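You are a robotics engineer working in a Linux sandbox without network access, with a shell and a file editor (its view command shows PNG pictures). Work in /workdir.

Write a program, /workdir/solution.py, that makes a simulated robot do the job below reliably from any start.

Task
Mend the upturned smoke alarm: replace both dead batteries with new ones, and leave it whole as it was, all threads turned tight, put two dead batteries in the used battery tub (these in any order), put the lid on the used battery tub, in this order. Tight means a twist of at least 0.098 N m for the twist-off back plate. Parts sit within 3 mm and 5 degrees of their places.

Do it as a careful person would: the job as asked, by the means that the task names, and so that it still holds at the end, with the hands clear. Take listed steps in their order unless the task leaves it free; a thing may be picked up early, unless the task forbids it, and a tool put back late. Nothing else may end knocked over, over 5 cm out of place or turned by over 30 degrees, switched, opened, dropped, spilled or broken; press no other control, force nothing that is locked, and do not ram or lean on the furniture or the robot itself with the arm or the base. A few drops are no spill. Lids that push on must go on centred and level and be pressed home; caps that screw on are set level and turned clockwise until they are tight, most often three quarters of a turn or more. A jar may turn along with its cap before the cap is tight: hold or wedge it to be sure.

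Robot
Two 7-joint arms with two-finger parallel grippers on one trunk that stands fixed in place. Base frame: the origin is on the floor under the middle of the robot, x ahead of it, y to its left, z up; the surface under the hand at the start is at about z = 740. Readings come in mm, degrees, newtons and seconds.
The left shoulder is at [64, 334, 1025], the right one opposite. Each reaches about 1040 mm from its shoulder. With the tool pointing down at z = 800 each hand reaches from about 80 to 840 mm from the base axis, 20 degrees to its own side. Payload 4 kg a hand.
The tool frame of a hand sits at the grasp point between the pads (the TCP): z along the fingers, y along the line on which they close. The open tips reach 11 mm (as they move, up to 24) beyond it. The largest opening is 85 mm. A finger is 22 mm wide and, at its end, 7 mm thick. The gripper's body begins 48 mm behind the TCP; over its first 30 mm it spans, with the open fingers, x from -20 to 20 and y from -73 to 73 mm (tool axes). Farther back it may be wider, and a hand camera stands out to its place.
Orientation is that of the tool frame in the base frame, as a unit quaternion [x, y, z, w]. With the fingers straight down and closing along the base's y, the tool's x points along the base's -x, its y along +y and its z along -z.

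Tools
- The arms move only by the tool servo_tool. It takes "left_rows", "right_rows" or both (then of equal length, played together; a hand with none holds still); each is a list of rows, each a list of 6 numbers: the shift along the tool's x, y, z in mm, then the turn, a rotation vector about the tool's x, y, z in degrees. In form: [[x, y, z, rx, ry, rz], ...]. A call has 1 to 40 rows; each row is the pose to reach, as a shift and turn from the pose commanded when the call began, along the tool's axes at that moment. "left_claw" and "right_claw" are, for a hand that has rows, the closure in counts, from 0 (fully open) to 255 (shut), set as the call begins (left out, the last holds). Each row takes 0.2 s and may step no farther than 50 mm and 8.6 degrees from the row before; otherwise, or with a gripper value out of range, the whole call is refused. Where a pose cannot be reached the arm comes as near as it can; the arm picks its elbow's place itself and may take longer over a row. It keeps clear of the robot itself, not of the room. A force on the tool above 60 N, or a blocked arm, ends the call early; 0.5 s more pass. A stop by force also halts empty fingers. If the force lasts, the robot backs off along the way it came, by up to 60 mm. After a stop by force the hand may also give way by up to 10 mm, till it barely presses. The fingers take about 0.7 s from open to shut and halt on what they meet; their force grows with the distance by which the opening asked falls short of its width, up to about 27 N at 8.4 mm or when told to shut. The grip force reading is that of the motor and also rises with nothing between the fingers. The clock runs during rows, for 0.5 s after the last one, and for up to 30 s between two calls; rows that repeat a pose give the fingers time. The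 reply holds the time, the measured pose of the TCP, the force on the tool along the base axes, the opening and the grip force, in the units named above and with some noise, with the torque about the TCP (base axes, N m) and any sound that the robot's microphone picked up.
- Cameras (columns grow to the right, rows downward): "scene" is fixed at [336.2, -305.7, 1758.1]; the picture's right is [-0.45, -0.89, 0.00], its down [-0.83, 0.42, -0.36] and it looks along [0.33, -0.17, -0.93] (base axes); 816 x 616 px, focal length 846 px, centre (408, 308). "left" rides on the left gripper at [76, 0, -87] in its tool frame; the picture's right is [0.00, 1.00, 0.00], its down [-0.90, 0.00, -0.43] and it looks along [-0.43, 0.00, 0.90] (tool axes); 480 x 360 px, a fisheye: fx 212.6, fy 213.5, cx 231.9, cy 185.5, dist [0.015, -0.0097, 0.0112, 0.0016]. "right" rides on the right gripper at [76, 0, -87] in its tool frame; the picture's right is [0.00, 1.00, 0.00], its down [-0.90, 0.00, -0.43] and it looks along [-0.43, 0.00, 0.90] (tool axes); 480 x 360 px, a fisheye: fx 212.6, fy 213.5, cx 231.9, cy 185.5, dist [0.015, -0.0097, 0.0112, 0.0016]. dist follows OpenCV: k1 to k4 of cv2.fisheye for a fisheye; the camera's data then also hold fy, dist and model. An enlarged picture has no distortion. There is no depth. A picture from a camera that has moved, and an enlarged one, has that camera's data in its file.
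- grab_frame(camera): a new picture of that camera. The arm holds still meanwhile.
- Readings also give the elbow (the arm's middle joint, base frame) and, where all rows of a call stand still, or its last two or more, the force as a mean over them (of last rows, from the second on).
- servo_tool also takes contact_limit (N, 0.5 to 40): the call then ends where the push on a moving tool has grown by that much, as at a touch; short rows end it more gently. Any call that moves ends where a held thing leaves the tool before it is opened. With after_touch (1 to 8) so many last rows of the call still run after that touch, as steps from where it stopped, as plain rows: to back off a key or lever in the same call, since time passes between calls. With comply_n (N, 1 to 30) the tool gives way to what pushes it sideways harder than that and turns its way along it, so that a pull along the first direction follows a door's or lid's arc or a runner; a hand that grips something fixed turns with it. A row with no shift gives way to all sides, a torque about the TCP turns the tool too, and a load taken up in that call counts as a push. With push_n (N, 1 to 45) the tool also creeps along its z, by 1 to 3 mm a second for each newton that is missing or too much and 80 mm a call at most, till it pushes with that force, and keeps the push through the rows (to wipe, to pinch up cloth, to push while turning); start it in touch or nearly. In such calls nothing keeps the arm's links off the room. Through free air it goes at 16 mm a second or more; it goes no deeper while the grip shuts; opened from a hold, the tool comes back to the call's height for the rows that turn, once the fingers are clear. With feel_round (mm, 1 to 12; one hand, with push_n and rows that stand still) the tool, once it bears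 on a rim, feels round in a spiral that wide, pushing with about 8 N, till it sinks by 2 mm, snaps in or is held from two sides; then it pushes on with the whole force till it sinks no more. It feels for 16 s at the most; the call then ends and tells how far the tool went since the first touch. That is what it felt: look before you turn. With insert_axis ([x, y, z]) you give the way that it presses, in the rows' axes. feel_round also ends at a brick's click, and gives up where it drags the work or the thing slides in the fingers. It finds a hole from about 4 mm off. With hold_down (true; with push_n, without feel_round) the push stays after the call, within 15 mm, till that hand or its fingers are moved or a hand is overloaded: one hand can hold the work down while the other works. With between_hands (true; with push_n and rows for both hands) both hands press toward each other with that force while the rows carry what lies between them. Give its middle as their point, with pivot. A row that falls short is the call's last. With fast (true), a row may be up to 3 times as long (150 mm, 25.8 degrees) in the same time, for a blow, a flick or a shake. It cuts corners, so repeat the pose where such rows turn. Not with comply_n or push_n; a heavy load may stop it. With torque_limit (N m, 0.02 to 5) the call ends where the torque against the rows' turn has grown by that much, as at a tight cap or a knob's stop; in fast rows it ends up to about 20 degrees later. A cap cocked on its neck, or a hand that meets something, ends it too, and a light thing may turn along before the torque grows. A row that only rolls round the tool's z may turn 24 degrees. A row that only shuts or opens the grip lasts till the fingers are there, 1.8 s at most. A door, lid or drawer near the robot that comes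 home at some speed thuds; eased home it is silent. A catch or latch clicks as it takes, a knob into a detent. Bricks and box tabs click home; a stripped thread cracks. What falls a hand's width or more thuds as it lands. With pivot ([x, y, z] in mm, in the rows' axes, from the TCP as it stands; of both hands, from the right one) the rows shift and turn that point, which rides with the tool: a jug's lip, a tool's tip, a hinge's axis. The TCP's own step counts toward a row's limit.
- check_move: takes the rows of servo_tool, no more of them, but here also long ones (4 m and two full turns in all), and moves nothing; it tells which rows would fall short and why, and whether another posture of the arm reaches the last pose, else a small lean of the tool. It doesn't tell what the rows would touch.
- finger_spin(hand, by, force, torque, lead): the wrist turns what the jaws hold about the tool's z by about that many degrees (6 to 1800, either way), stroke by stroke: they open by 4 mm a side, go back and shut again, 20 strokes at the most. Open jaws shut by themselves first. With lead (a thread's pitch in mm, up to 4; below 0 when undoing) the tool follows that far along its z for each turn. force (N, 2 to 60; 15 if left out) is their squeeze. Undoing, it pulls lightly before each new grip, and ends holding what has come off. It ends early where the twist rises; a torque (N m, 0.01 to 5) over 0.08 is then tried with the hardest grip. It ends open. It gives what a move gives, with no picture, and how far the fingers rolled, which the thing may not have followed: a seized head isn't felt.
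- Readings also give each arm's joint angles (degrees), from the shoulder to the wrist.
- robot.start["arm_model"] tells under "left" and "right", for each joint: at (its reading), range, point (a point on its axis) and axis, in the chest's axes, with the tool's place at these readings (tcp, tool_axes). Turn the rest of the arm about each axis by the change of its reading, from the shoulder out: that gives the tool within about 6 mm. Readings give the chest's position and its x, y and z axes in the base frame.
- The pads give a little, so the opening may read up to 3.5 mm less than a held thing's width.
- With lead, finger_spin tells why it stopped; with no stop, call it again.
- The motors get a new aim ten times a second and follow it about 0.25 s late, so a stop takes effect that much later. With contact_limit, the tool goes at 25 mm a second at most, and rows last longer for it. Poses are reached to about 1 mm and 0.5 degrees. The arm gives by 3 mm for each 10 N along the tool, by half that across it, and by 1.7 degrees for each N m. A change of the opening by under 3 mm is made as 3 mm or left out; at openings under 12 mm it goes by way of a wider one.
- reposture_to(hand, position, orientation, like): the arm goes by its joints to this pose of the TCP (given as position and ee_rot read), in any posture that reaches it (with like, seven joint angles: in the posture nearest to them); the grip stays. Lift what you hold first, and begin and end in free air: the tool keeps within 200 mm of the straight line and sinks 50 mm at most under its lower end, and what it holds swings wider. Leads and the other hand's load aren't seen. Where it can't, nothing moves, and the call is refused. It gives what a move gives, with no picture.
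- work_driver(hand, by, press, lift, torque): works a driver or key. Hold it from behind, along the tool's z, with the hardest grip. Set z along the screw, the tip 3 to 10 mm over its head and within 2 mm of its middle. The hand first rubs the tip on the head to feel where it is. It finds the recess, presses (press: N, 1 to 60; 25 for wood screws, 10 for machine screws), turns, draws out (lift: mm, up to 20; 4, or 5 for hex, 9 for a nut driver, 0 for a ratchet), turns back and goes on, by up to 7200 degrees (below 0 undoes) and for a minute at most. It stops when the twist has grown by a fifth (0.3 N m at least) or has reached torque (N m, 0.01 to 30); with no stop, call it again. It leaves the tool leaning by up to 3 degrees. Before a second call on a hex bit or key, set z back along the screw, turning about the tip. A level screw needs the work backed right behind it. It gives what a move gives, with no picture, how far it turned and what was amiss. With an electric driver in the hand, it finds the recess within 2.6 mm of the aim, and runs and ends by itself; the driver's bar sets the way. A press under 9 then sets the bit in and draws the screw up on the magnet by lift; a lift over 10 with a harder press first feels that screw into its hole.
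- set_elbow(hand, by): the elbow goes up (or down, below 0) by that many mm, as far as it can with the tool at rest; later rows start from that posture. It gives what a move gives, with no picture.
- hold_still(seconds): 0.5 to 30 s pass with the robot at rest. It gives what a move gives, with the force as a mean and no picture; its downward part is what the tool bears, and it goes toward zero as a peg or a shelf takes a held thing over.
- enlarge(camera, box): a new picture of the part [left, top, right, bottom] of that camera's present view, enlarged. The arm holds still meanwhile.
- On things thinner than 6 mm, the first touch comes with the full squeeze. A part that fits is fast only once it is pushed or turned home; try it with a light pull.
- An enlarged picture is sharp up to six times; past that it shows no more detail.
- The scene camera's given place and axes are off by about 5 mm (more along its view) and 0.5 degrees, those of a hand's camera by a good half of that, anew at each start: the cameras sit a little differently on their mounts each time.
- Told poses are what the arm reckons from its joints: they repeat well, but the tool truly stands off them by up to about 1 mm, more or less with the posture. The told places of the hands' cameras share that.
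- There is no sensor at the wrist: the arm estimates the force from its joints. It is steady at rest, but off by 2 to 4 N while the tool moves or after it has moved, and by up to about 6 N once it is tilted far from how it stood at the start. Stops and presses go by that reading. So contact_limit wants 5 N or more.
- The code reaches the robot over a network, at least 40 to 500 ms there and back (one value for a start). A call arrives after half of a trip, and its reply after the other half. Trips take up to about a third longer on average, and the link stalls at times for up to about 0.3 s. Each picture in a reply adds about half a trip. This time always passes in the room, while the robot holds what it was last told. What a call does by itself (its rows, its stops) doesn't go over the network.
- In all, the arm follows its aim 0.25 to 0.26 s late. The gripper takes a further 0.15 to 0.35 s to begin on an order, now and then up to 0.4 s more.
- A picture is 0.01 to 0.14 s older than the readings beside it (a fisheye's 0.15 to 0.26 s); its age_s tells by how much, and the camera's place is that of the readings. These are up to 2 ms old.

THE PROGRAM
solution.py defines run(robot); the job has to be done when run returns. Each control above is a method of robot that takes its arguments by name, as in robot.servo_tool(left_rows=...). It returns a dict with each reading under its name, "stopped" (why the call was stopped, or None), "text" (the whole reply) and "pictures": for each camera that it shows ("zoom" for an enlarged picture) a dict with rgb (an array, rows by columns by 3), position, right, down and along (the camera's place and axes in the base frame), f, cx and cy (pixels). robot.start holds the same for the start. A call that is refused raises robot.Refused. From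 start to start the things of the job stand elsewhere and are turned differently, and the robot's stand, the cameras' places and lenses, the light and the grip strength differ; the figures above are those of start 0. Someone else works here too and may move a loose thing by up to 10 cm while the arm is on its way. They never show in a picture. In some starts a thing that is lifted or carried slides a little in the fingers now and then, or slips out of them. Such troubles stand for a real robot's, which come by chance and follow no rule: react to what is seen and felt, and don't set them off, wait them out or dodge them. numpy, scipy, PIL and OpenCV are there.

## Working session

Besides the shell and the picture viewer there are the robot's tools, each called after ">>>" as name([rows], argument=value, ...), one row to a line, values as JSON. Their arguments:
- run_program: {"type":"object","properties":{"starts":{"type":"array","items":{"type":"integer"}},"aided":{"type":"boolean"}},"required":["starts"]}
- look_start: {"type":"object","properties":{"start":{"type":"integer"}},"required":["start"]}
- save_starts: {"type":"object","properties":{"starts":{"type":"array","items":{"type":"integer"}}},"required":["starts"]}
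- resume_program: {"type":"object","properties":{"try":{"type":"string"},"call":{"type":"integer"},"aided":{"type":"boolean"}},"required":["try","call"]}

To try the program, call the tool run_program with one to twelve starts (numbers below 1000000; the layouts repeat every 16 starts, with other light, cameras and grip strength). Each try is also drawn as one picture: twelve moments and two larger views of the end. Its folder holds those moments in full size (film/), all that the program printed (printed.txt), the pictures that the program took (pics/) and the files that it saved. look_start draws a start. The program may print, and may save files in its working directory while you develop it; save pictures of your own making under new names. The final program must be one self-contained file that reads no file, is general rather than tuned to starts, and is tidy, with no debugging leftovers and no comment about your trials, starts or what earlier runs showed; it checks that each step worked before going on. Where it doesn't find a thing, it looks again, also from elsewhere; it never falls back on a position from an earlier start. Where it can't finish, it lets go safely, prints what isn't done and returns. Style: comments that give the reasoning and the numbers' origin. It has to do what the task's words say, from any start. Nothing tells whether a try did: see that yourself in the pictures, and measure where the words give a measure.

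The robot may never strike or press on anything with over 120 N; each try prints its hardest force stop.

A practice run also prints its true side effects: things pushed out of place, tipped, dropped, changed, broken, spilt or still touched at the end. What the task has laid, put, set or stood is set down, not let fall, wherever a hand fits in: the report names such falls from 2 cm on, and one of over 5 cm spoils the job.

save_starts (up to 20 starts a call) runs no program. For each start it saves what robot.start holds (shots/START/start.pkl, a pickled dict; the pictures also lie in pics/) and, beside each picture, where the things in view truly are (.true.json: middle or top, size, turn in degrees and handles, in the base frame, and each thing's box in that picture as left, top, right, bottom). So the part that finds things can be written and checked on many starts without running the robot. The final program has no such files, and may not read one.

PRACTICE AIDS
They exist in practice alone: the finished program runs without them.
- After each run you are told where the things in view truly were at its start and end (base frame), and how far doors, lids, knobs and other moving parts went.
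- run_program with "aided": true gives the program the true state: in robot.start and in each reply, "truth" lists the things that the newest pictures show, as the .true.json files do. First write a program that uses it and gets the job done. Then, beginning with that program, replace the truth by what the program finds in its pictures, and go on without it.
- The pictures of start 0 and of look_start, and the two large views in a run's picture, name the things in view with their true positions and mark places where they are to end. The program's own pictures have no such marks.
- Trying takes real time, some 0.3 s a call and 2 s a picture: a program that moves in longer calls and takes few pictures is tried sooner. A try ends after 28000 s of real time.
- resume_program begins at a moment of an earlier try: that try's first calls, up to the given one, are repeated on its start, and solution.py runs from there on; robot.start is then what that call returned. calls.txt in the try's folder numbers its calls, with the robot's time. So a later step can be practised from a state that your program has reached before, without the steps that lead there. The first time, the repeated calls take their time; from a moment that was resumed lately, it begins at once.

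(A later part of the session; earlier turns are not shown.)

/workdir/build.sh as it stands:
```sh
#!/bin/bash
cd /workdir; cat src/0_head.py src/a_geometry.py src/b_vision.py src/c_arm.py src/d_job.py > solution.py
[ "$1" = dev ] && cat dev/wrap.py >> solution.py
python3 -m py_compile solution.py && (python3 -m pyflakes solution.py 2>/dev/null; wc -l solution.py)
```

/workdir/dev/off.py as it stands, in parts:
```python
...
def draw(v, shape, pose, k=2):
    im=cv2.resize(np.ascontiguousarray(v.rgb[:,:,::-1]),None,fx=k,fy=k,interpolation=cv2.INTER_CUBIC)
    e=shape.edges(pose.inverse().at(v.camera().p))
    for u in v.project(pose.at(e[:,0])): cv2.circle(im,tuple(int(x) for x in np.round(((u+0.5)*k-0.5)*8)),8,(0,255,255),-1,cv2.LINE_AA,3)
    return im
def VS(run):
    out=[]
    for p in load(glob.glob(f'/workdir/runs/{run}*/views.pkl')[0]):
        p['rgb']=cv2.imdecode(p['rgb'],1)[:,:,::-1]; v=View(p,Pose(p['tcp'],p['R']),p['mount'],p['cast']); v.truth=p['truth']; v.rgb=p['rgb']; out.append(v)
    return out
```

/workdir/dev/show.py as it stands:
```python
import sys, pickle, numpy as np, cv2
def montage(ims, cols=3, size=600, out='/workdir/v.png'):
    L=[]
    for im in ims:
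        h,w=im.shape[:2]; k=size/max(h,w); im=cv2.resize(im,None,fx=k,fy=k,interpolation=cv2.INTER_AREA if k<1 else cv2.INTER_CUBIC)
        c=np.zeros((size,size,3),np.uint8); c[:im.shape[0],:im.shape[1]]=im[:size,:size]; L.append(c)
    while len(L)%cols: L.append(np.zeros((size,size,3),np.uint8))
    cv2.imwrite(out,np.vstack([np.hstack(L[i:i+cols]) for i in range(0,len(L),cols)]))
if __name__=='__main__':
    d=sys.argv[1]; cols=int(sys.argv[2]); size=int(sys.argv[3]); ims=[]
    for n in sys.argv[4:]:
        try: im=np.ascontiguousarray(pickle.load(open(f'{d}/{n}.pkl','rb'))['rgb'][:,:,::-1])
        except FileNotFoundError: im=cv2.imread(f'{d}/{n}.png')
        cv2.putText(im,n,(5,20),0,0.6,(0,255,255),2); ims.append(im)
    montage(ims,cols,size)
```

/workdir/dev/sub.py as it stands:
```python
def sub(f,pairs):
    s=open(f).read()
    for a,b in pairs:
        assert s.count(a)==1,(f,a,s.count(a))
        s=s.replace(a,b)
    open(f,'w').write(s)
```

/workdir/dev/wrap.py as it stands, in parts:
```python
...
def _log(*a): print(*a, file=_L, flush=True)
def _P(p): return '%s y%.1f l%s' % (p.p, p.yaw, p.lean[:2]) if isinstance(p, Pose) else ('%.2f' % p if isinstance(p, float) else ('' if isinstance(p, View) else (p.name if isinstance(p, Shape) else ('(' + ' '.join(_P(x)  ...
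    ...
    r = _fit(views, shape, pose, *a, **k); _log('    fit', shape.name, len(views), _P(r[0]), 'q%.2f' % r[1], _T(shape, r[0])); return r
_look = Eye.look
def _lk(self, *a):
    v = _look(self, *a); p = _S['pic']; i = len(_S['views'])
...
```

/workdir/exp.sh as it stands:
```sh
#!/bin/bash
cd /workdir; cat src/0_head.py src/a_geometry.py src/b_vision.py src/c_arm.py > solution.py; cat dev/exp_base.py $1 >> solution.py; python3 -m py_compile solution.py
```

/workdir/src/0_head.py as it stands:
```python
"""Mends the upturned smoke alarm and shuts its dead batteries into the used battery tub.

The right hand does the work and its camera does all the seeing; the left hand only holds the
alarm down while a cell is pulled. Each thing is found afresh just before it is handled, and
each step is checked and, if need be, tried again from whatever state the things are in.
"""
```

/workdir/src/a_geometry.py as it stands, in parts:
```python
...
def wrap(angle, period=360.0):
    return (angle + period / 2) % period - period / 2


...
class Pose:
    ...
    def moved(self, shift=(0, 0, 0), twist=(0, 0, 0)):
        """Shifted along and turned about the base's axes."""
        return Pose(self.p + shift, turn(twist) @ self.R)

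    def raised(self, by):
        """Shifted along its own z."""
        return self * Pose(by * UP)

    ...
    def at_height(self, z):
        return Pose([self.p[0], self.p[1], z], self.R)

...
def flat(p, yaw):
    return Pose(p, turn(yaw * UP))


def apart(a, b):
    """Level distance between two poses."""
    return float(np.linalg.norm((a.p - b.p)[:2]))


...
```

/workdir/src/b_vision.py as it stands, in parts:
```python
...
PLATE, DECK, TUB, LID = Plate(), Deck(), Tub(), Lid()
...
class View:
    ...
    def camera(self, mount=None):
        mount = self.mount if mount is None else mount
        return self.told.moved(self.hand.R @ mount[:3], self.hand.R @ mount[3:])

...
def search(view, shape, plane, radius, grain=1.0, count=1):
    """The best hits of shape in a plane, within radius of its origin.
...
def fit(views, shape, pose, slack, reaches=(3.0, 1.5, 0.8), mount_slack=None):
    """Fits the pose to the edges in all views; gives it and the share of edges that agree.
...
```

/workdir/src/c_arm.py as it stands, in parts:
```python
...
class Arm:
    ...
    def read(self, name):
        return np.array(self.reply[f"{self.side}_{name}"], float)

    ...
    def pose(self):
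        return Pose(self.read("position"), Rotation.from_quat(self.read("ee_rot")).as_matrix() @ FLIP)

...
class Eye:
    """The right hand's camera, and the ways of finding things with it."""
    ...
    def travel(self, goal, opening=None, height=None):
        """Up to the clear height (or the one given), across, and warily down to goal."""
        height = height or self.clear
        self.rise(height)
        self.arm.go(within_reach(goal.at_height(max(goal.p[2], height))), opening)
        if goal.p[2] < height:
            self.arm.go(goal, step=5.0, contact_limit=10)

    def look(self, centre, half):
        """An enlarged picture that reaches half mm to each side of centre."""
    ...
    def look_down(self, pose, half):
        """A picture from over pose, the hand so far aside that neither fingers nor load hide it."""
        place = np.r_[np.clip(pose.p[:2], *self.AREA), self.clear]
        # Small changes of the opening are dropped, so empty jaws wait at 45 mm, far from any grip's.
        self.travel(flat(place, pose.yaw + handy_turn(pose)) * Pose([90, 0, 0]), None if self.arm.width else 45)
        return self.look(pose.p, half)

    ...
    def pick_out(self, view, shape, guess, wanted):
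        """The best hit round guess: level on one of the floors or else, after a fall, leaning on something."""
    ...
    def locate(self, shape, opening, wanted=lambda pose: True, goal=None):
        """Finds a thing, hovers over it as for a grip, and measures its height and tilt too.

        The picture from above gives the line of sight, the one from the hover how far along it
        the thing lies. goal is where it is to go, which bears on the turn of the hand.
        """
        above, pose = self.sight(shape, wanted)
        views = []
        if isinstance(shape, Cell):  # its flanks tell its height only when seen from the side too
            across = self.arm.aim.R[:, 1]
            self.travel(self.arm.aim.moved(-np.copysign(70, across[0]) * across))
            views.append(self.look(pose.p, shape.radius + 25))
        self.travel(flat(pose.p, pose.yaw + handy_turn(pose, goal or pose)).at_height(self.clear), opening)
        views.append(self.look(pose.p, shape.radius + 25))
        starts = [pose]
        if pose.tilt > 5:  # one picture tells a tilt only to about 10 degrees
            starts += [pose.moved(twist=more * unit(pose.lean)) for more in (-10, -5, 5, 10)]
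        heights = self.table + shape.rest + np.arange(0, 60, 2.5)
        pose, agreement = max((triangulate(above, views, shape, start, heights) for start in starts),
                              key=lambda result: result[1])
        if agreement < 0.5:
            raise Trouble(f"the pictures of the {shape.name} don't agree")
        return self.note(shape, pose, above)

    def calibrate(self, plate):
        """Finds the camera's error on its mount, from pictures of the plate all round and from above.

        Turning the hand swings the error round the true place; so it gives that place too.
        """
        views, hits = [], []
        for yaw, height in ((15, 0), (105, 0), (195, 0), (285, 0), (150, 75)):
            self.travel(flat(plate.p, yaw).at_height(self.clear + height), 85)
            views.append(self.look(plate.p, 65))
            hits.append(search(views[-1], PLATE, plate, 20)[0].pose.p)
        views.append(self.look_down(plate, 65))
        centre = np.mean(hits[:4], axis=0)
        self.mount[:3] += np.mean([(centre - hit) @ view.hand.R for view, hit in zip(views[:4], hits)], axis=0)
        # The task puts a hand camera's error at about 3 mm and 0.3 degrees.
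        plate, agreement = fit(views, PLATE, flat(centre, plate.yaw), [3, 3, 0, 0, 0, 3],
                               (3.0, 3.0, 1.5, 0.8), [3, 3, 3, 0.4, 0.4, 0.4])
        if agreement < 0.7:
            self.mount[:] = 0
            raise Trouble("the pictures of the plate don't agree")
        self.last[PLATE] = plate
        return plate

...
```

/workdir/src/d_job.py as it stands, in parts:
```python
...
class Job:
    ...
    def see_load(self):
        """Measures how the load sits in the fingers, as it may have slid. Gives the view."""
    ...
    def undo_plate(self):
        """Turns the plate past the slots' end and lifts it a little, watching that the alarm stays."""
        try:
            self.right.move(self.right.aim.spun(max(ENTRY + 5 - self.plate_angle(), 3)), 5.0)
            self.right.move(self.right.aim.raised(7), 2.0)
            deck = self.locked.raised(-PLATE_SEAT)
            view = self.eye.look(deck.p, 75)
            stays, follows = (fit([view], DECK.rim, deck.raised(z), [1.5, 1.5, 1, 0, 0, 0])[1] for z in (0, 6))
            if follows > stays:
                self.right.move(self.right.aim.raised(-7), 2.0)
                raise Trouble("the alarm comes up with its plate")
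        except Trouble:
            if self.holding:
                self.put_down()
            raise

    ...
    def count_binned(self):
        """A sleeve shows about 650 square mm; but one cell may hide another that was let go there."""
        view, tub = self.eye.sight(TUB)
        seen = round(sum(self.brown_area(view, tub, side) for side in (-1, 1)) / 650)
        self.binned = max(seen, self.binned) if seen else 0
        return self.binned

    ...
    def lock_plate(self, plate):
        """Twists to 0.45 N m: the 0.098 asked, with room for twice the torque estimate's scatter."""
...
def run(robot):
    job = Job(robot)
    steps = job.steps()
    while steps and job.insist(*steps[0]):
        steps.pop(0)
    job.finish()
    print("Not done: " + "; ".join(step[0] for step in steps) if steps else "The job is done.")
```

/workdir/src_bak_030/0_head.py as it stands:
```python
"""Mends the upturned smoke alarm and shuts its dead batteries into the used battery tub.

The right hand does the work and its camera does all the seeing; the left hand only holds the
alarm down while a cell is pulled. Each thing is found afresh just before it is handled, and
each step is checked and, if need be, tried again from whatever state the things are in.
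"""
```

```bash
cd /workdir; python3 - <<'EOF'
exec(open('dev/sub.py').read())
sub('src/c_arm.py', [("""        views, hits = [], []
        for yaw, height in ((15, 0), (105, 0), (195, 0), (285, 0), (150, 75)):
            self.travel(flat(plate.p, yaw).at_height(self.clear + height), 85)
            views.append(self.look(plate.p, 65))
            hits.append(search(views[-1], PLATE, plate, 20)[0].pose.p)
        views.append(self.look_down(plate, 65))
        centre = np.mean(hits[:4], axis=0)
        self.mount[:3] += np.mean([(centre - hit) @ view.hand.R for view, hit in zip(views[:4], hits)], axis=0)
        # The task puts a hand camera's error at about 3 mm and 0.3 degrees.
""", """        views = []
        for yaw, height in ((15, 0), (105, 0), (195, 0), (285, 0), (150, 75)):
            self.travel(flat(plate.p, yaw).at_height(self.clear + height), 85)
            views.append(self.look(plate.p, 65))
        views.append(self.look_down(plate, 65))
        # The task puts a hand camera's error at about 3 mm and 0.3 degrees. The fit reaches only
        # 3 mm, so a search over five times that, in height too, gives it its start.
        hits = max(([search(view, PLATE, plate.raised(z), 25)[0] for view in views[:4]] for z in range(-15, 16, 3)),
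                   key=lambda hits: sum(hit.score for hit in hits))
        centre = np.r_[np.mean([hit.pose.p[:2] for hit in hits], axis=0), plate.p[2]]
        self.mount[:3] += np.mean([(centre - hit.pose.p) @ view.hand.R for view, hit in zip(views, hits)], axis=0)
""")])
EOF
cat > dev/pre.py <<'EOF'
exec(open('dev/off.py').read()); exec(open('src/c_arm.py').read())
import re, glob, sys, os
from multiprocessing import Pool
def one(run):
    rng = np.random.default_rng(int(run.split('start')[1]))
    vs = VS(run); ref = vs[-1].mount.copy()
    for v in vs: v.mount = ref
    log = open(f'runs/{run}/log.txt').read()
    m = re.search(r'fit back plate 6 \[\s*(\S+)\s+(\S+)\s+\S+\s*\] y(\S+)', log)
    plate = flat([float(m[1]), float(m[2]), 796], float(m[3]))
    views = vs[:7]; true = [v.camera() for v in views]; out = []
    for z in (-11, 11):
        err = rng.normal(size=6) * [5, 5, 0, 0.4, 0.4, 0.4] + [0, 0, z, 0, 0, 0]
        for v, t in zip(views, true): v.told = t.moved(-v.hand.R @ err[:3], -v.hand.R @ err[3:]); v.mount = np.zeros(6)
        eye = Eye.__new__(Eye); eye.table = 740.0
        eye.overview = list(zip(views, [np.array([x, y + 30, 740.]) for y in (-620, -450, -280) for x in (470, 730)]))
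        leads = eye.leads(PLATE, lambda p: True)
        h = eye.pick_out(views[6], PLATE, leads[0], lambda p: True) if leads else None
        out.append('| z%+d leads %s' % (z, [round(apart(l, plate)) for l in leads]) + (' score %.2f d %s dyaw %.1f tilt %.0f' % (h.score, (h.pose.p - plate.p).round(), wrap(h.pose.yaw - plate.yaw, 180), h.pose.tilt) if h else ''))
    return run + ' ' + ' '.join(out)
if __name__ == '__main__':
    runs = [os.path.basename(d) for d in sorted(glob.glob('runs/03[79]_*'))]
    with Pool(2) as P: print('\n'.join(P.map(one, runs)))
EOF
time OMP_NUM_THREADS=1 python3 dev/pre.py
```

```text
037_start82 | z-11 leads [7, 174] score 0.87 d [ 3. -9.  7.] dyaw -1.3 tilt 0 | z+11 leads [10] score 0.89 d [ -2.   8. -13.] dyaw 0.8 tilt 0
037_start83 | z-11 leads [5, 248, 197] score 0.81 d [-1.  8.  7.] dyaw -1.9 tilt 10 | z+11 leads [3, 245, 202] score 0.85 d [ -3.   0. -13.] dyaw 0.7 tilt 0
037_start84 | z-11 leads [7, 164] score 0.86 d [-0.  6.  7.] dyaw -1.4 tilt 0 | z+11 leads [5, 265, 172] score 0.88 d [  1.  -4. -13.] dyaw 0.7 tilt 0
037_start85 | z-11 leads [9, 237] score 0.87 d [-7. -7.  7.] dyaw -1.7 tilt 0 | z+11 leads [3, 236] score 0.88 d [  0.  -3. -13.] dyaw 0.4 tilt 0
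037_start86 | z-11 leads [9, 146] score 0.82 d [0. 9. 7.] dyaw -2.0 tilt 10 | z+11 leads [3, 153] score 0.87 d [ -0.  -2. -13.] dyaw 0.6 tilt 0
037_start87 | z-11 leads [5] score 0.88 d [ 0. -3.  7.] dyaw -1.4 tilt 0 | z+11 leads [4, 195] score 0.87 d [ -2.  -5. -13.] dyaw 0.7 tilt 0
037_start88 | z-11 leads [5, 210, 219] score 0.83 d [-3.  3.  7.] dyaw -1.3 tilt 0 | z+11 leads [6, 206, 231] score 0.85 d [ -4.  -6. -13.] dyaw 0.8 tilt 0
037_start89 | z-11 leads [6] score 0.85 d [-1.  3.  7.] dyaw -1.5 tilt 0 | z+11 leads [2, 256] score 0.87 d [  0.  -1. -13.] dyaw 0.6 tilt 0
037_start90 | z-11 leads [10, 201] score 0.88 d [ -3. -10.   7.] dyaw -1.5 tilt 0 | z+11 leads [12, 209] score 0.87 d [  6.  -9. -13.] dyaw 0.6 tilt 0
037_start91 | z-11 leads [5] score 0.86 d [3. 0. 7.] dyaw -1.4 tilt 0 | z+11 leads [6, 249] score 0.86 d [ -3.   3. -13.] dyaw 0.7 tilt 0
037_start92 | z-11 leads [13, 188, 234] score 0.83 d [-7. 14.  7.] dyaw -1.6 tilt 7 | z+11 leads [4, 193, 187] score 0.86 d [ -1.   3. -13.] dyaw 0.5 tilt 0
037_start93 | z-11 leads [3, 209, 144] score 0.82 d [-3. -6.  7.] dyaw -1.5 tilt 0 | z+11 leads [9] score 0.85 d [  5.   8. -13.] dyaw 0.6 tilt 0
039_start100 | z-11 leads [8, 166] score 0.81 d [1. 4. 7.] dyaw -1.5 tilt 0 | z+11 leads [3, 167] score 0.88 d [  4.  -1. -13.] dyaw 0.6 tilt 0
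039_start101 | z-11 leads [8] score 0.88 d [-10.   3.   7.] dyaw -1.6 tilt 0 | z+11 leads [14] score 0.88 d [  6.  -9. -13.] dyaw 0.5 tilt 0
039_start102 | z-11 leads [13, 159] score 0.85 d [ 9. -5.  7.] dyaw -1.3 tilt 0 | z+11 leads [8, 148] score 0.89 d [  8.   2. -13.] dyaw 0.8 tilt 0
039_start103 | z-11 leads [8] score 0.83 d [-9. -6.  7.] dyaw -0.9 tilt 0 | z+11 leads [5, 229] score 0.85 d [ -4.   0. -13.] dyaw 1.2 tilt 0
039_start104 | z-11 leads [3, 211, 223] score 0.87 d [ 2. -3.  7.] dyaw -1.4 tilt 0 | z+11 leads [7, 206, 230] score 0.88 d [ -3. -10. -13.] dyaw 0.7 tilt 0
039_start105 | z-11 leads [8, 144] score 0.85 d [5. 0. 7.] dyaw -3.6 tilt 7 | z+11 leads [8, 248, 142] score 0.86 d [  5.   1. -13.] dyaw 0.7 tilt 0
039_start106 | z-11 leads [3, 206, 155] score 0.88 d [ 2. -4.  7.] dyaw -1.7 tilt 0 | z+11 leads [4, 199, 163] score 0.89 d [ -3.  -7. -13.] dyaw 0.4 tilt 0
039_start107 | z-11 leads [6, 231] score 0.85 d [-8. -2.  7.] dyaw -3.5 tilt 7 | z+11 leads [12, 253, 218] score 0.85 d [  6.   4. -13.] dyaw 0.8 tilt 0
039_start108 | z-11 leads [12, 199, 196] score 0.87 d [ -1. -14.   7.] dyaw -1.3 tilt 0 | z+11 leads [12, 200, 179] score 0.86 d [  1.   9. -13.] dyaw 0.8 tilt 0
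039_start109 | z-11 leads [4, 210, 143] score 0.87 d [ 4. -3.  7.] dyaw -1.4 tilt 0 | z+11 leads [4, 212, 137] score 0.88 d [  0.   2. -13.] dyaw 0.7 tilt 0
039_start98 | z-11 leads [12, 168] score 0.88 d [-6.  6.  7.] dyaw -2.0 tilt 0 | z+11 leads [13, 165] score 0.88 d [  2.   1. -13.] dyaw 0.1 tilt 0
039_start99 | z-11 leads [3, 246, 206] score 0.85 d [-3. -2.  7.] dyaw -1.6 tilt 0 | z+11 leads [5, 236, 199] score 0.85 d [ -2.   3. -13.] dyaw 0.5 tilt 0
real	2m33.039s
user	4m55.319s
sys	0m4.747s
```

```bash
cd /workdir; cat > dev/margins.py <<'EOF'
import re, glob, sys, numpy as np, collections
np.set_printoptions(suppress=True, precision=2, linewidth=200)
S = collections.defaultdict(list)
num = r'\[\s*(\S+)\s+(\S+)\s+(\S+?)\s*\] y(\S+) l\[\s*(\S+)\s+(\S+?)\s*\]'
for d in sorted(sum((glob.glob(f'runs/{r}_start*') for r in sys.argv[1:]), [])):
    log = open(d + '/log.txt').read(); s = d.split('start')[1]
    L = [float(x) for x in re.findall(r'fit back plate 6 ' + num, log)[-1]]
    table = float(re.search(r'table ([\d.]+)', log)[1]); S['table'].append((table, s))
    for n, k, q in re.findall(r'fit ([a-z ]+) (\d) .* q([\d.]+)', log):
        if k != '1' or n in ('open alarm', 'tub'): S[f'q {n} {k}'].append((float(q), s))
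    for m in re.findall(r'<  locate ' + num + r'\n<  alarm_is_closed', log):
        m = [float(x) for x in m]; S['closed dyaw'].append(((m[3] - L[3] + 180) % 360 - 180, s)); S['closed dz'].append((m[2] - L[2], s)); S['closed d'].append((np.hypot(m[0] - L[0], m[1] - L[1]), s)); S['closed tilt'].append((np.hypot(m[4], m[5]), s))
    for m in re.findall(r'<  locate ' + num + r'\n> lock_plate', log):
        m = [float(x) for x in m]; S['seated dyaw'].append(((m[3] - L[3] + 180) % 360 - 180, s)); S['seated dz'].append((m[2] - L[2], s)); S['seated d'].append((np.hypot(m[0] - L[0], m[1] - L[1]), s)); S['seated tilt'].append((np.hypot(m[4], m[5]), s))
    for m in re.findall(r'<  locate ' + num + r'\n<  tub_is_closed', log):
        m = [float(x) for x in m]; S['lid dz'].append((m[2] - table - 38.5, s)); S['lid tilt'].append((np.hypot(m[4], m[5]), s))
    for m in re.findall(r'fit rim 1 .* q([\d.]+).*\n\s*fit rim 1 .* q([\d.]+)', log): S['stays-follows'].append((float(m[0]) - float(m[1]), s))
    for blk in re.findall(r'> count_binned.*?<  count_binned \d', log, re.S): S['area' + blk[-1]].append((sum(int(a) for a in re.findall(r'area (\d+)', blk)), s))
    for blk in re.findall(r'> see_load.*?<  see_load', log, re.S): S['see_load ' + re.search(r'fit (\w+)', blk)[1]].append((max(float(q) for q in re.findall(r' q([\d.]+)', blk)), s))
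    for blk in re.findall(r'> lock_plate.*?> put_down', log, re.S):
        t = [float(x) for x in re.findall(r'Tz (\S+)', blk)]; S['twist'].append((t[-1] - np.median(t[3:-1]), s))
    for f in re.findall(r'F \[\s*\S+\s+\S+\s+(\S+?)\s*\].*\n<  press', log): S['press F'].append((float(f), s))
for k, v in S.items():
    v.sort(); f = lambda w: ' '.join('%.2f(%s)' % x for x in w)
    print('%-18s n%3d  %s  .. %.2f .. %s' % (k, len(v), f(v[:3]), v[len(v) // 2][0], f(v[-3:])))
EOF
python3 dev/margins.py 037 039
```

```text
table              n 24  738.86(108) 739.36(83) 739.46(109)  .. 739.76 .. 740.06(92) 740.06(93) 740.16(86)
q back plate 6     n 24  0.81(103) 0.94(88) 0.95(93)  .. 0.96 .. 0.97(87) 0.97(89) 0.97(92)
q back plate 2     n 96  0.66(103) 0.68(99) 0.71(82)  .. 0.89 .. 0.97(90) 0.97(92) 0.98(83)
q open alarm 1     n218  0.57(103) 0.60(103) 0.61(99)  .. 0.85 .. 0.99(83) 0.99(84) 0.99(84)
q tub 1            n172  0.58(109) 0.58(93) 0.58(93)  .. 0.77 .. 0.98(103) 0.98(103) 0.98(103)
q new battery 3    n 48  0.57(103) 0.59(101) 0.63(82)  .. 0.77 .. 0.89(84) 0.89(92) 0.90(107)
q lid 2            n 49  0.41(103) 0.64(103) 0.67(103)  .. 0.84 .. 0.90(85) 0.91(107) 0.91(85)
closed dyaw        n 24  -3.70(103) -3.30(88) -2.90(98)  .. -2.40 .. -1.60(92) -1.50(86) -1.30(109)
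closed dz          n 24  -0.70(105) -0.60(99) -0.50(89)  .. -0.10 .. 0.40(86) 0.60(85) 0.60(98)
closed d           n 24  0.20(83) 0.20(87) 0.20(109)  .. 0.36 .. 0.63(104) 0.64(98) 1.03(103)
closed tilt        n 24  0.10(104) 0.10(84) 0.10(90)  .. 0.30 .. 0.45(88) 0.50(85) 0.67(93)
seated dyaw        n 24  29.80(103) 29.90(83) 29.90(106)  .. 30.40 .. 30.90(93) 31.00(82) 31.10(107)
seated dz          n 24  -0.30(105) -0.20(104) -0.20(87)  .. 0.20 .. 0.60(93) 0.90(85) 1.30(103)
seated d           n 24  0.10(87) 0.10(98) 0.41(99)  .. 0.58 .. 1.00(85) 1.22(93) 1.30(103)
seated tilt        n 24  0.10(107) 0.10(90) 0.14(106)  .. 0.22 .. 0.57(82) 0.63(83) 0.81(93)
lid dz             n 24  -0.16(102) -0.06(104) -0.06(105)  .. 0.44 .. 0.94(99) 1.04(83) 1.14(103)
lid tilt           n 24  0.00(100) 0.00(108) 0.10(107)  .. 0.36 .. 0.81(82) 0.94(83) 1.00(99)
stays-follows      n 24  0.06(109) 0.06(86) 0.08(82)  .. 0.14 .. 0.23(103) 0.24(106) 0.28(90)
area1              n 25  567.00(90) 572.00(87) 603.00(93)  .. 631.00 .. 680.00(108) 684.00(84) 704.00(107)
area2              n 24  727.00(88) 1114.00(87) 1127.00(90)  .. 1267.00 .. 1327.00(101) 1348.00(108) 1370.00(107)
see_load back      n 26  0.95(103) 0.96(82) 0.97(89)  .. 0.99 .. 1.00(88) 1.00(93) 1.00(98)
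see_load lid       n 26  0.84(82) 0.84(86) 0.84(99)  .. 0.91 .. 0.94(107) 0.94(85) 0.95(85)
twist              n 24  0.46(90) 0.46(83) 0.47(87)  .. 0.67 .. 0.72(100) 0.72(104) 0.87(82)
press F            n 44  7.80(98) 8.10(90) 8.40(103)  .. 11.70 .. 14.30(88) 14.40(107) 15.20(89)
```

```bash
cd /workdir; grep -h -A8 "> undo_plate" runs/039_start109/log.txt runs/037_start86/log.txt | cut -c1-170; grep -l "comes up with" runs/*/log.txt; cat > dev/undo.py <<'EOF'
exec(open('dev/off.py').read())
import re, glob, os
num = r'\[\s*(\S+)\s+(\S+)\s+(\S+?)\s*\] y(\S+)'
ims = []
for d in sorted(glob.glob('runs/03[679]_*')):
    run = os.path.basename(d); log = open(d + '/log.txt').read()
    if 'fit back plate 6' not in log: continue
    vs = VS(run); L = [float(x) for x in re.findall(r'fit back plate 6 ' + num, log)[-1]]
    deck = flat(L[:3], L[3]).raised(-5.4)
    for i in re.findall(r'view (\d+)\n\s*fit rim 1.*\n\s*fit rim 1', log):
        v = vs[int(i)]
        r = [fit([v], DECK.rim, deck.raised(z), [1.5, 1.5, 1, 0, 0, 0])[1] for z in (0, 6)]
        r2 = [fit([v], DECK.rim, deck.raised(z), [0.3, 0.3, 0.1, 0, 0, 0], (1.5, 0.8))[1] for z in (0, 6)]
        r3 = [search(v, DECK.rim, deck.raised(z), 1)[0].score for z in (0, 6)]
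        print(run, i, np.array(r), np.array(r2), np.array(r3))
        if run.endswith(('109', '86')): ims += [draw(v, DECK.rim, deck.raised(z)) for z in (0, 6)]
cv2.imwrite('v.png', np.hstack([cv2.resize(i, (480, 480)) for i in ims]))
EOF
python3 dev/undo.py
```

```text
> undo_plate
      #39 t71 r [ 650.2 -420.3  813.3] y124.9 F [ 0.9 -0.4  1.8] Tz 0.11 op 54.1   
      #40 t73 r [ 650.2 -419.3  819.5] y124.8 F [ 0.4 -0.8 -2. ] Tz -0.14 op 54.1   
      #41 view 16
    fit rim 1 [ 650.4 -420.1  789.5] y-90.1 l[0. 0.] q0.44  TRUE d=[ 0.4 -0.1 18.5] dy=-1.1 tilt 0
    fit rim 1 [ 650.8 -420.9  795.6] y-90.1 l[0. 0.] q0.38  TRUE d=[ 0.8 -0.9 24.6] dy=-1.1 tilt 0
> lay_aside
> carry [ 510.7 -420.3  769.5] y-0.0 l[0. 0.]
      #42 t74 r [ 650.5 -420.1  829.3] y124.8 F [-0.2  0.2 -0.1] Tz 0.04 op 54.1   
--
> undo_plate
      #39 t71 r [ 700.5 -420.2  814. ] y125.0 F [1.6 0.7 2.8] Tz 0.08 op 54.0   
      #40 t73 r [ 700.5 -420.6  820.2] y125.0 F [0.5 1.5 0.6] Tz 0.04 op 54.0   
      #41 view 16
    fit rim 1 [ 700.3 -420.3  790.3] y-90.0 l[0. 0.] q0.42  TRUE d=[ 0.3 -0.3 19.3] dy=-1.0 tilt 0
    fit rim 1 [ 700.8 -421.   795.8] y-90.0 l[0. 0.] q0.36  TRUE d=[ 0.8 -1.  24.8] dy=-1.0 tilt 0
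> lay_aside
> carry [ 565.3 -384.4  770.2] y-15.0 l[0. 0.]
      #42 t75 r [ 700.2 -420.4  830. ] y125.0 F [ 2.2  2.6 -0.3] Tz -0.02 op 54.0   
036_start75 16 [0.41 0.33] [0.44 0.17] [0.39 0.27]
036_start75 48 [0.49 0.27] [0.42 0.22] [0.37 0.21]
036_start79 16 [0.47 0.33] [0.46 0.31] [0.4  0.22]
036_start79 48 [0.42 0.33] [0.42 0.17] [0.43 0.27]
036_start80 16 [0.44 0.32] [0.4  0.29] [0.35 0.29]
036_start81 16 [0.5  0.38] [0.43 0.35] [0.43 0.23]
036_start81 48 [0.49 0.4 ] [0.41 0.36] [0.39 0.25]
037_start82 16 [0.43 0.32] [0.42 0.24] [0.4  0.25]
037_start83 16 [0.49 0.33] [0.48 0.27] [0.4  0.22]
037_start84 16 [0.46 0.35] [0.52 0.29] [0.42 0.24]
037_start85 16 [0.52 0.3 ] [0.47 0.29] [0.38 0.21]
037_start86 16 [0.42 0.38] [0.42 0.16] [0.41 0.27]
037_start87 16 [0.44 0.37] [0.45 0.15] [0.4  0.24]
037_start88 16 [0.49 0.34] [0.43 0.3 ] [0.4 0.2]
037_start89 16 [0.47 0.28] [0.5  0.25] [0.37 0.26]
037_start90 16 [0.56 0.3 ] [0.58 0.34] [0.42 0.25]
037_start91 16 [0.49 0.34] [0.39 0.23] [0.42 0.2 ]
037_start92 16 [0.47 0.34] [0.48 0.28] [0.38 0.26]
037_start93 16 [0.42 0.32] [0.36 0.3 ] [0.38 0.22]
039_start100 16 [0.45 0.32] [0.43 0.14] [0.37 0.21]
039_start101 16 [0.48 0.34] [0.39 0.29] [0.37 0.23]
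039_start102 16 [0.49 0.34] [0.47 0.17] [0.43 0.24]
039_start103 16 [0.56 0.32] [0.5  0.34] [0.3  0.27]
039_start104 16 [0.43 0.36] [0.47 0.14] [0.42 0.24]
039_start105 16 [0.47 0.36] [0.45 0.28] [0.42 0.24]
039_start106 16 [0.54 0.35] [0.52 0.31] [0.39 0.21]
039_start107 16 [0.47 0.29] [0.47 0.1 ] [0.39 0.29]
039_start108 16 [0.5  0.39] [0.42 0.35] [0.41 0.23]
039_start109 16 [0.44 0.39] [0.41 0.28] [0.4  0.23]
039_start98 16 [0.46 0.36] [0.31 0.34] [0.38 0.23]
039_start99 16 [0.41 0.35] [0.42 0.18] [0.42 0.23]
```

View /workdir/v.png

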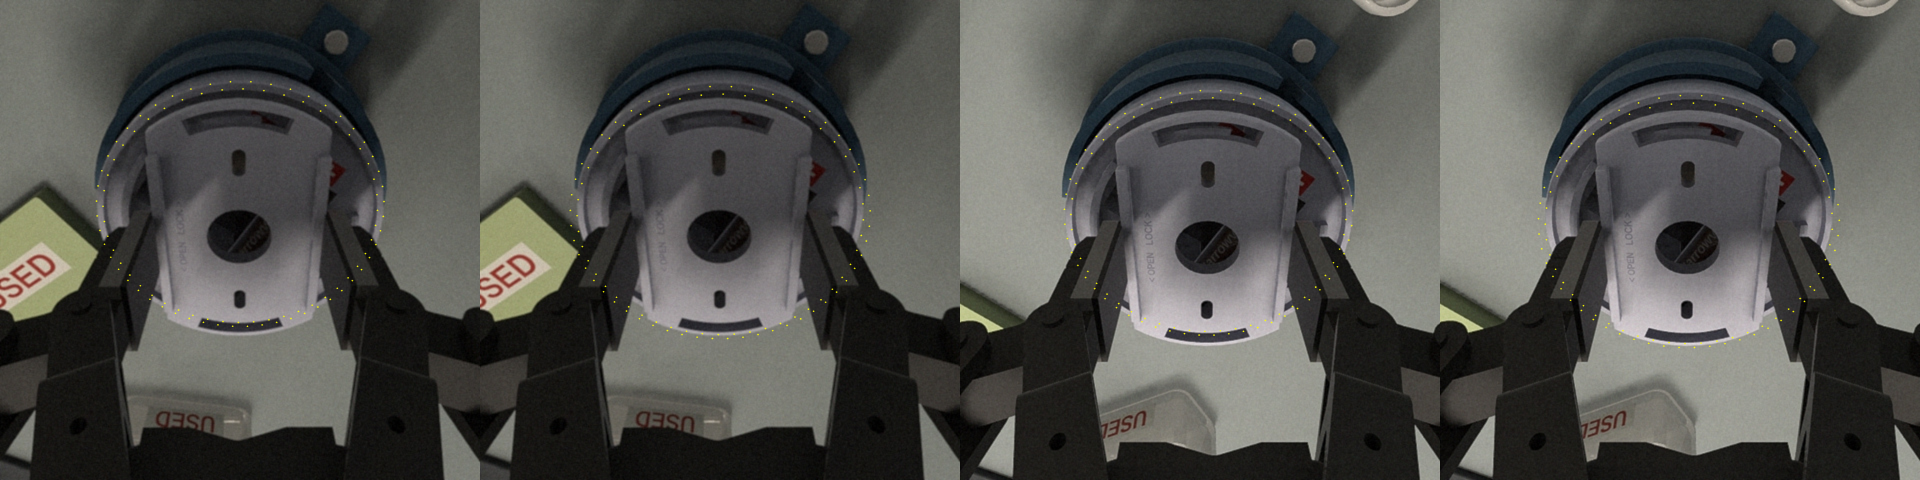

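```bash
cd /workdir; cat > dev/undo2.py <<'EOF'
exec(open('dev/off.py').read())
import re, glob, os, collections
num = r'\[\s*(\S+)\s+(\S+)\s+(\S+?)\s*\] y(\S+)'
R = collections.defaultdict(list)
for d in sorted(glob.glob('runs/03[679]_*')):
    run = os.path.basename(d); log = open(d + '/log.txt').read()
    if 'fit back plate 6' not in log: continue
    vs = VS(run); L = [float(x) for x in re.findall(r'fit back plate 6 ' + num, log)[-1]]
    deck = flat(L[:3], L[3]).raised(-5.4)
    for i in re.findall(r'view (\d+)\n\s*fit rim 1.*\n\s*fit rim 1', log):
        v = vs[int(i)]
        for name, f in dict(s1=lambda z: search(v, DECK.rim, deck.raised(z), 1)[0].score,
                            s2=lambda z: search(v, DECK.rim, deck.raised(z), 2)[0].score,
                            s1f=lambda z: search(v, DECK.rim, deck.raised(z), 1, 0.6)[0].score,
                            s15f=lambda z: search(v, DECK.rim, deck.raised(z), 1.5, 0.7)[0].score).items():
            R[name].append((f(0), f(6)))
for k, a in R.items():
    a = np.array(a); d = a[:, 0] - a[:, 1]; print(k, a.mean(0), 'diff', d.mean().round(2), d.std().round(3), np.sort(d)[:5])
EOF
python3 dev/undo2.py
```

```text
s1 [0.4  0.24] diff 0.16 0.04 [0.03 0.06 0.1  0.11 0.12]
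s2 [0.4  0.24] diff 0.15 0.049 [-0.05  0.06  0.1   0.11  0.12]
s1f [0.41 0.23] diff 0.18 0.042 [0.08 0.09 0.11 0.13 0.15]
s15f [0.43 0.24] diff 0.2 0.046 [0.05 0.08 0.15 0.16 0.16]
```

```bash
cd /workdir; python3 - <<'EOF'
exec(open('dev/sub.py').read())
sub('src/d_job.py', [("""            stays, follows = (fit([view], DECK.rim, deck.raised(z), [1.5, 1.5, 1, 0, 0, 0])[1] for z in (0, 6))
            if follows > stays:
""", """            stays, follows = (search(view, DECK.rim, deck.raised(z), 1, 0.6)[0].score for z in (0, 6))
            if follows > stays + 0.05:  # half hidden, the rim scores about 0.4 at its height and 0.2 off it
""")])
s = open('dev/wrap.py').read()
s = s.replace("_look = Eye.look\n", """_po = Eye.pick_out
def _pk_out(self, view, shape, *a):
    r = _po(self, view, shape, *a); _log('    pick', shape.name, 'score %.2f' % r.score); return r
Eye.pick_out = _pk_out
_se = search
def search(view, shape, *a):
    r = _se(view, shape, *a)
    if shape.name == 'rim': _log('    rimscore %.2f' % r[0].score)
    return r
_ld = Eye.leads
def _leads(self, shape, wanted):
    r = _ld(self, shape, wanted); _log('    leads', shape.name, *[_P(p) for p in r]); return r
Eye.leads = _leads
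_look = Eye.look
""")
open('dev/wrap.py', 'w').write(s)
s = open('dev/margins.py').read()
s = s.replace("""    for m in re.findall(r'fit rim 1 .* q([\\d.]+).*\\n\\s*fit rim 1 .* q([\\d.]+)', log)""", """    for n, q in re.findall(r'pick ([a-z ]+) score (\\S+)', log): S['pick ' + n].append((float(q), s))
    for m in re.findall(r'rimscore (\\S+)\\n\\s*rimscore (\\S+)', log)""")
open('dev/margins.py', 'w').write(s)
EOF
./build.sh dev
```

```text
1376 solution.py
```

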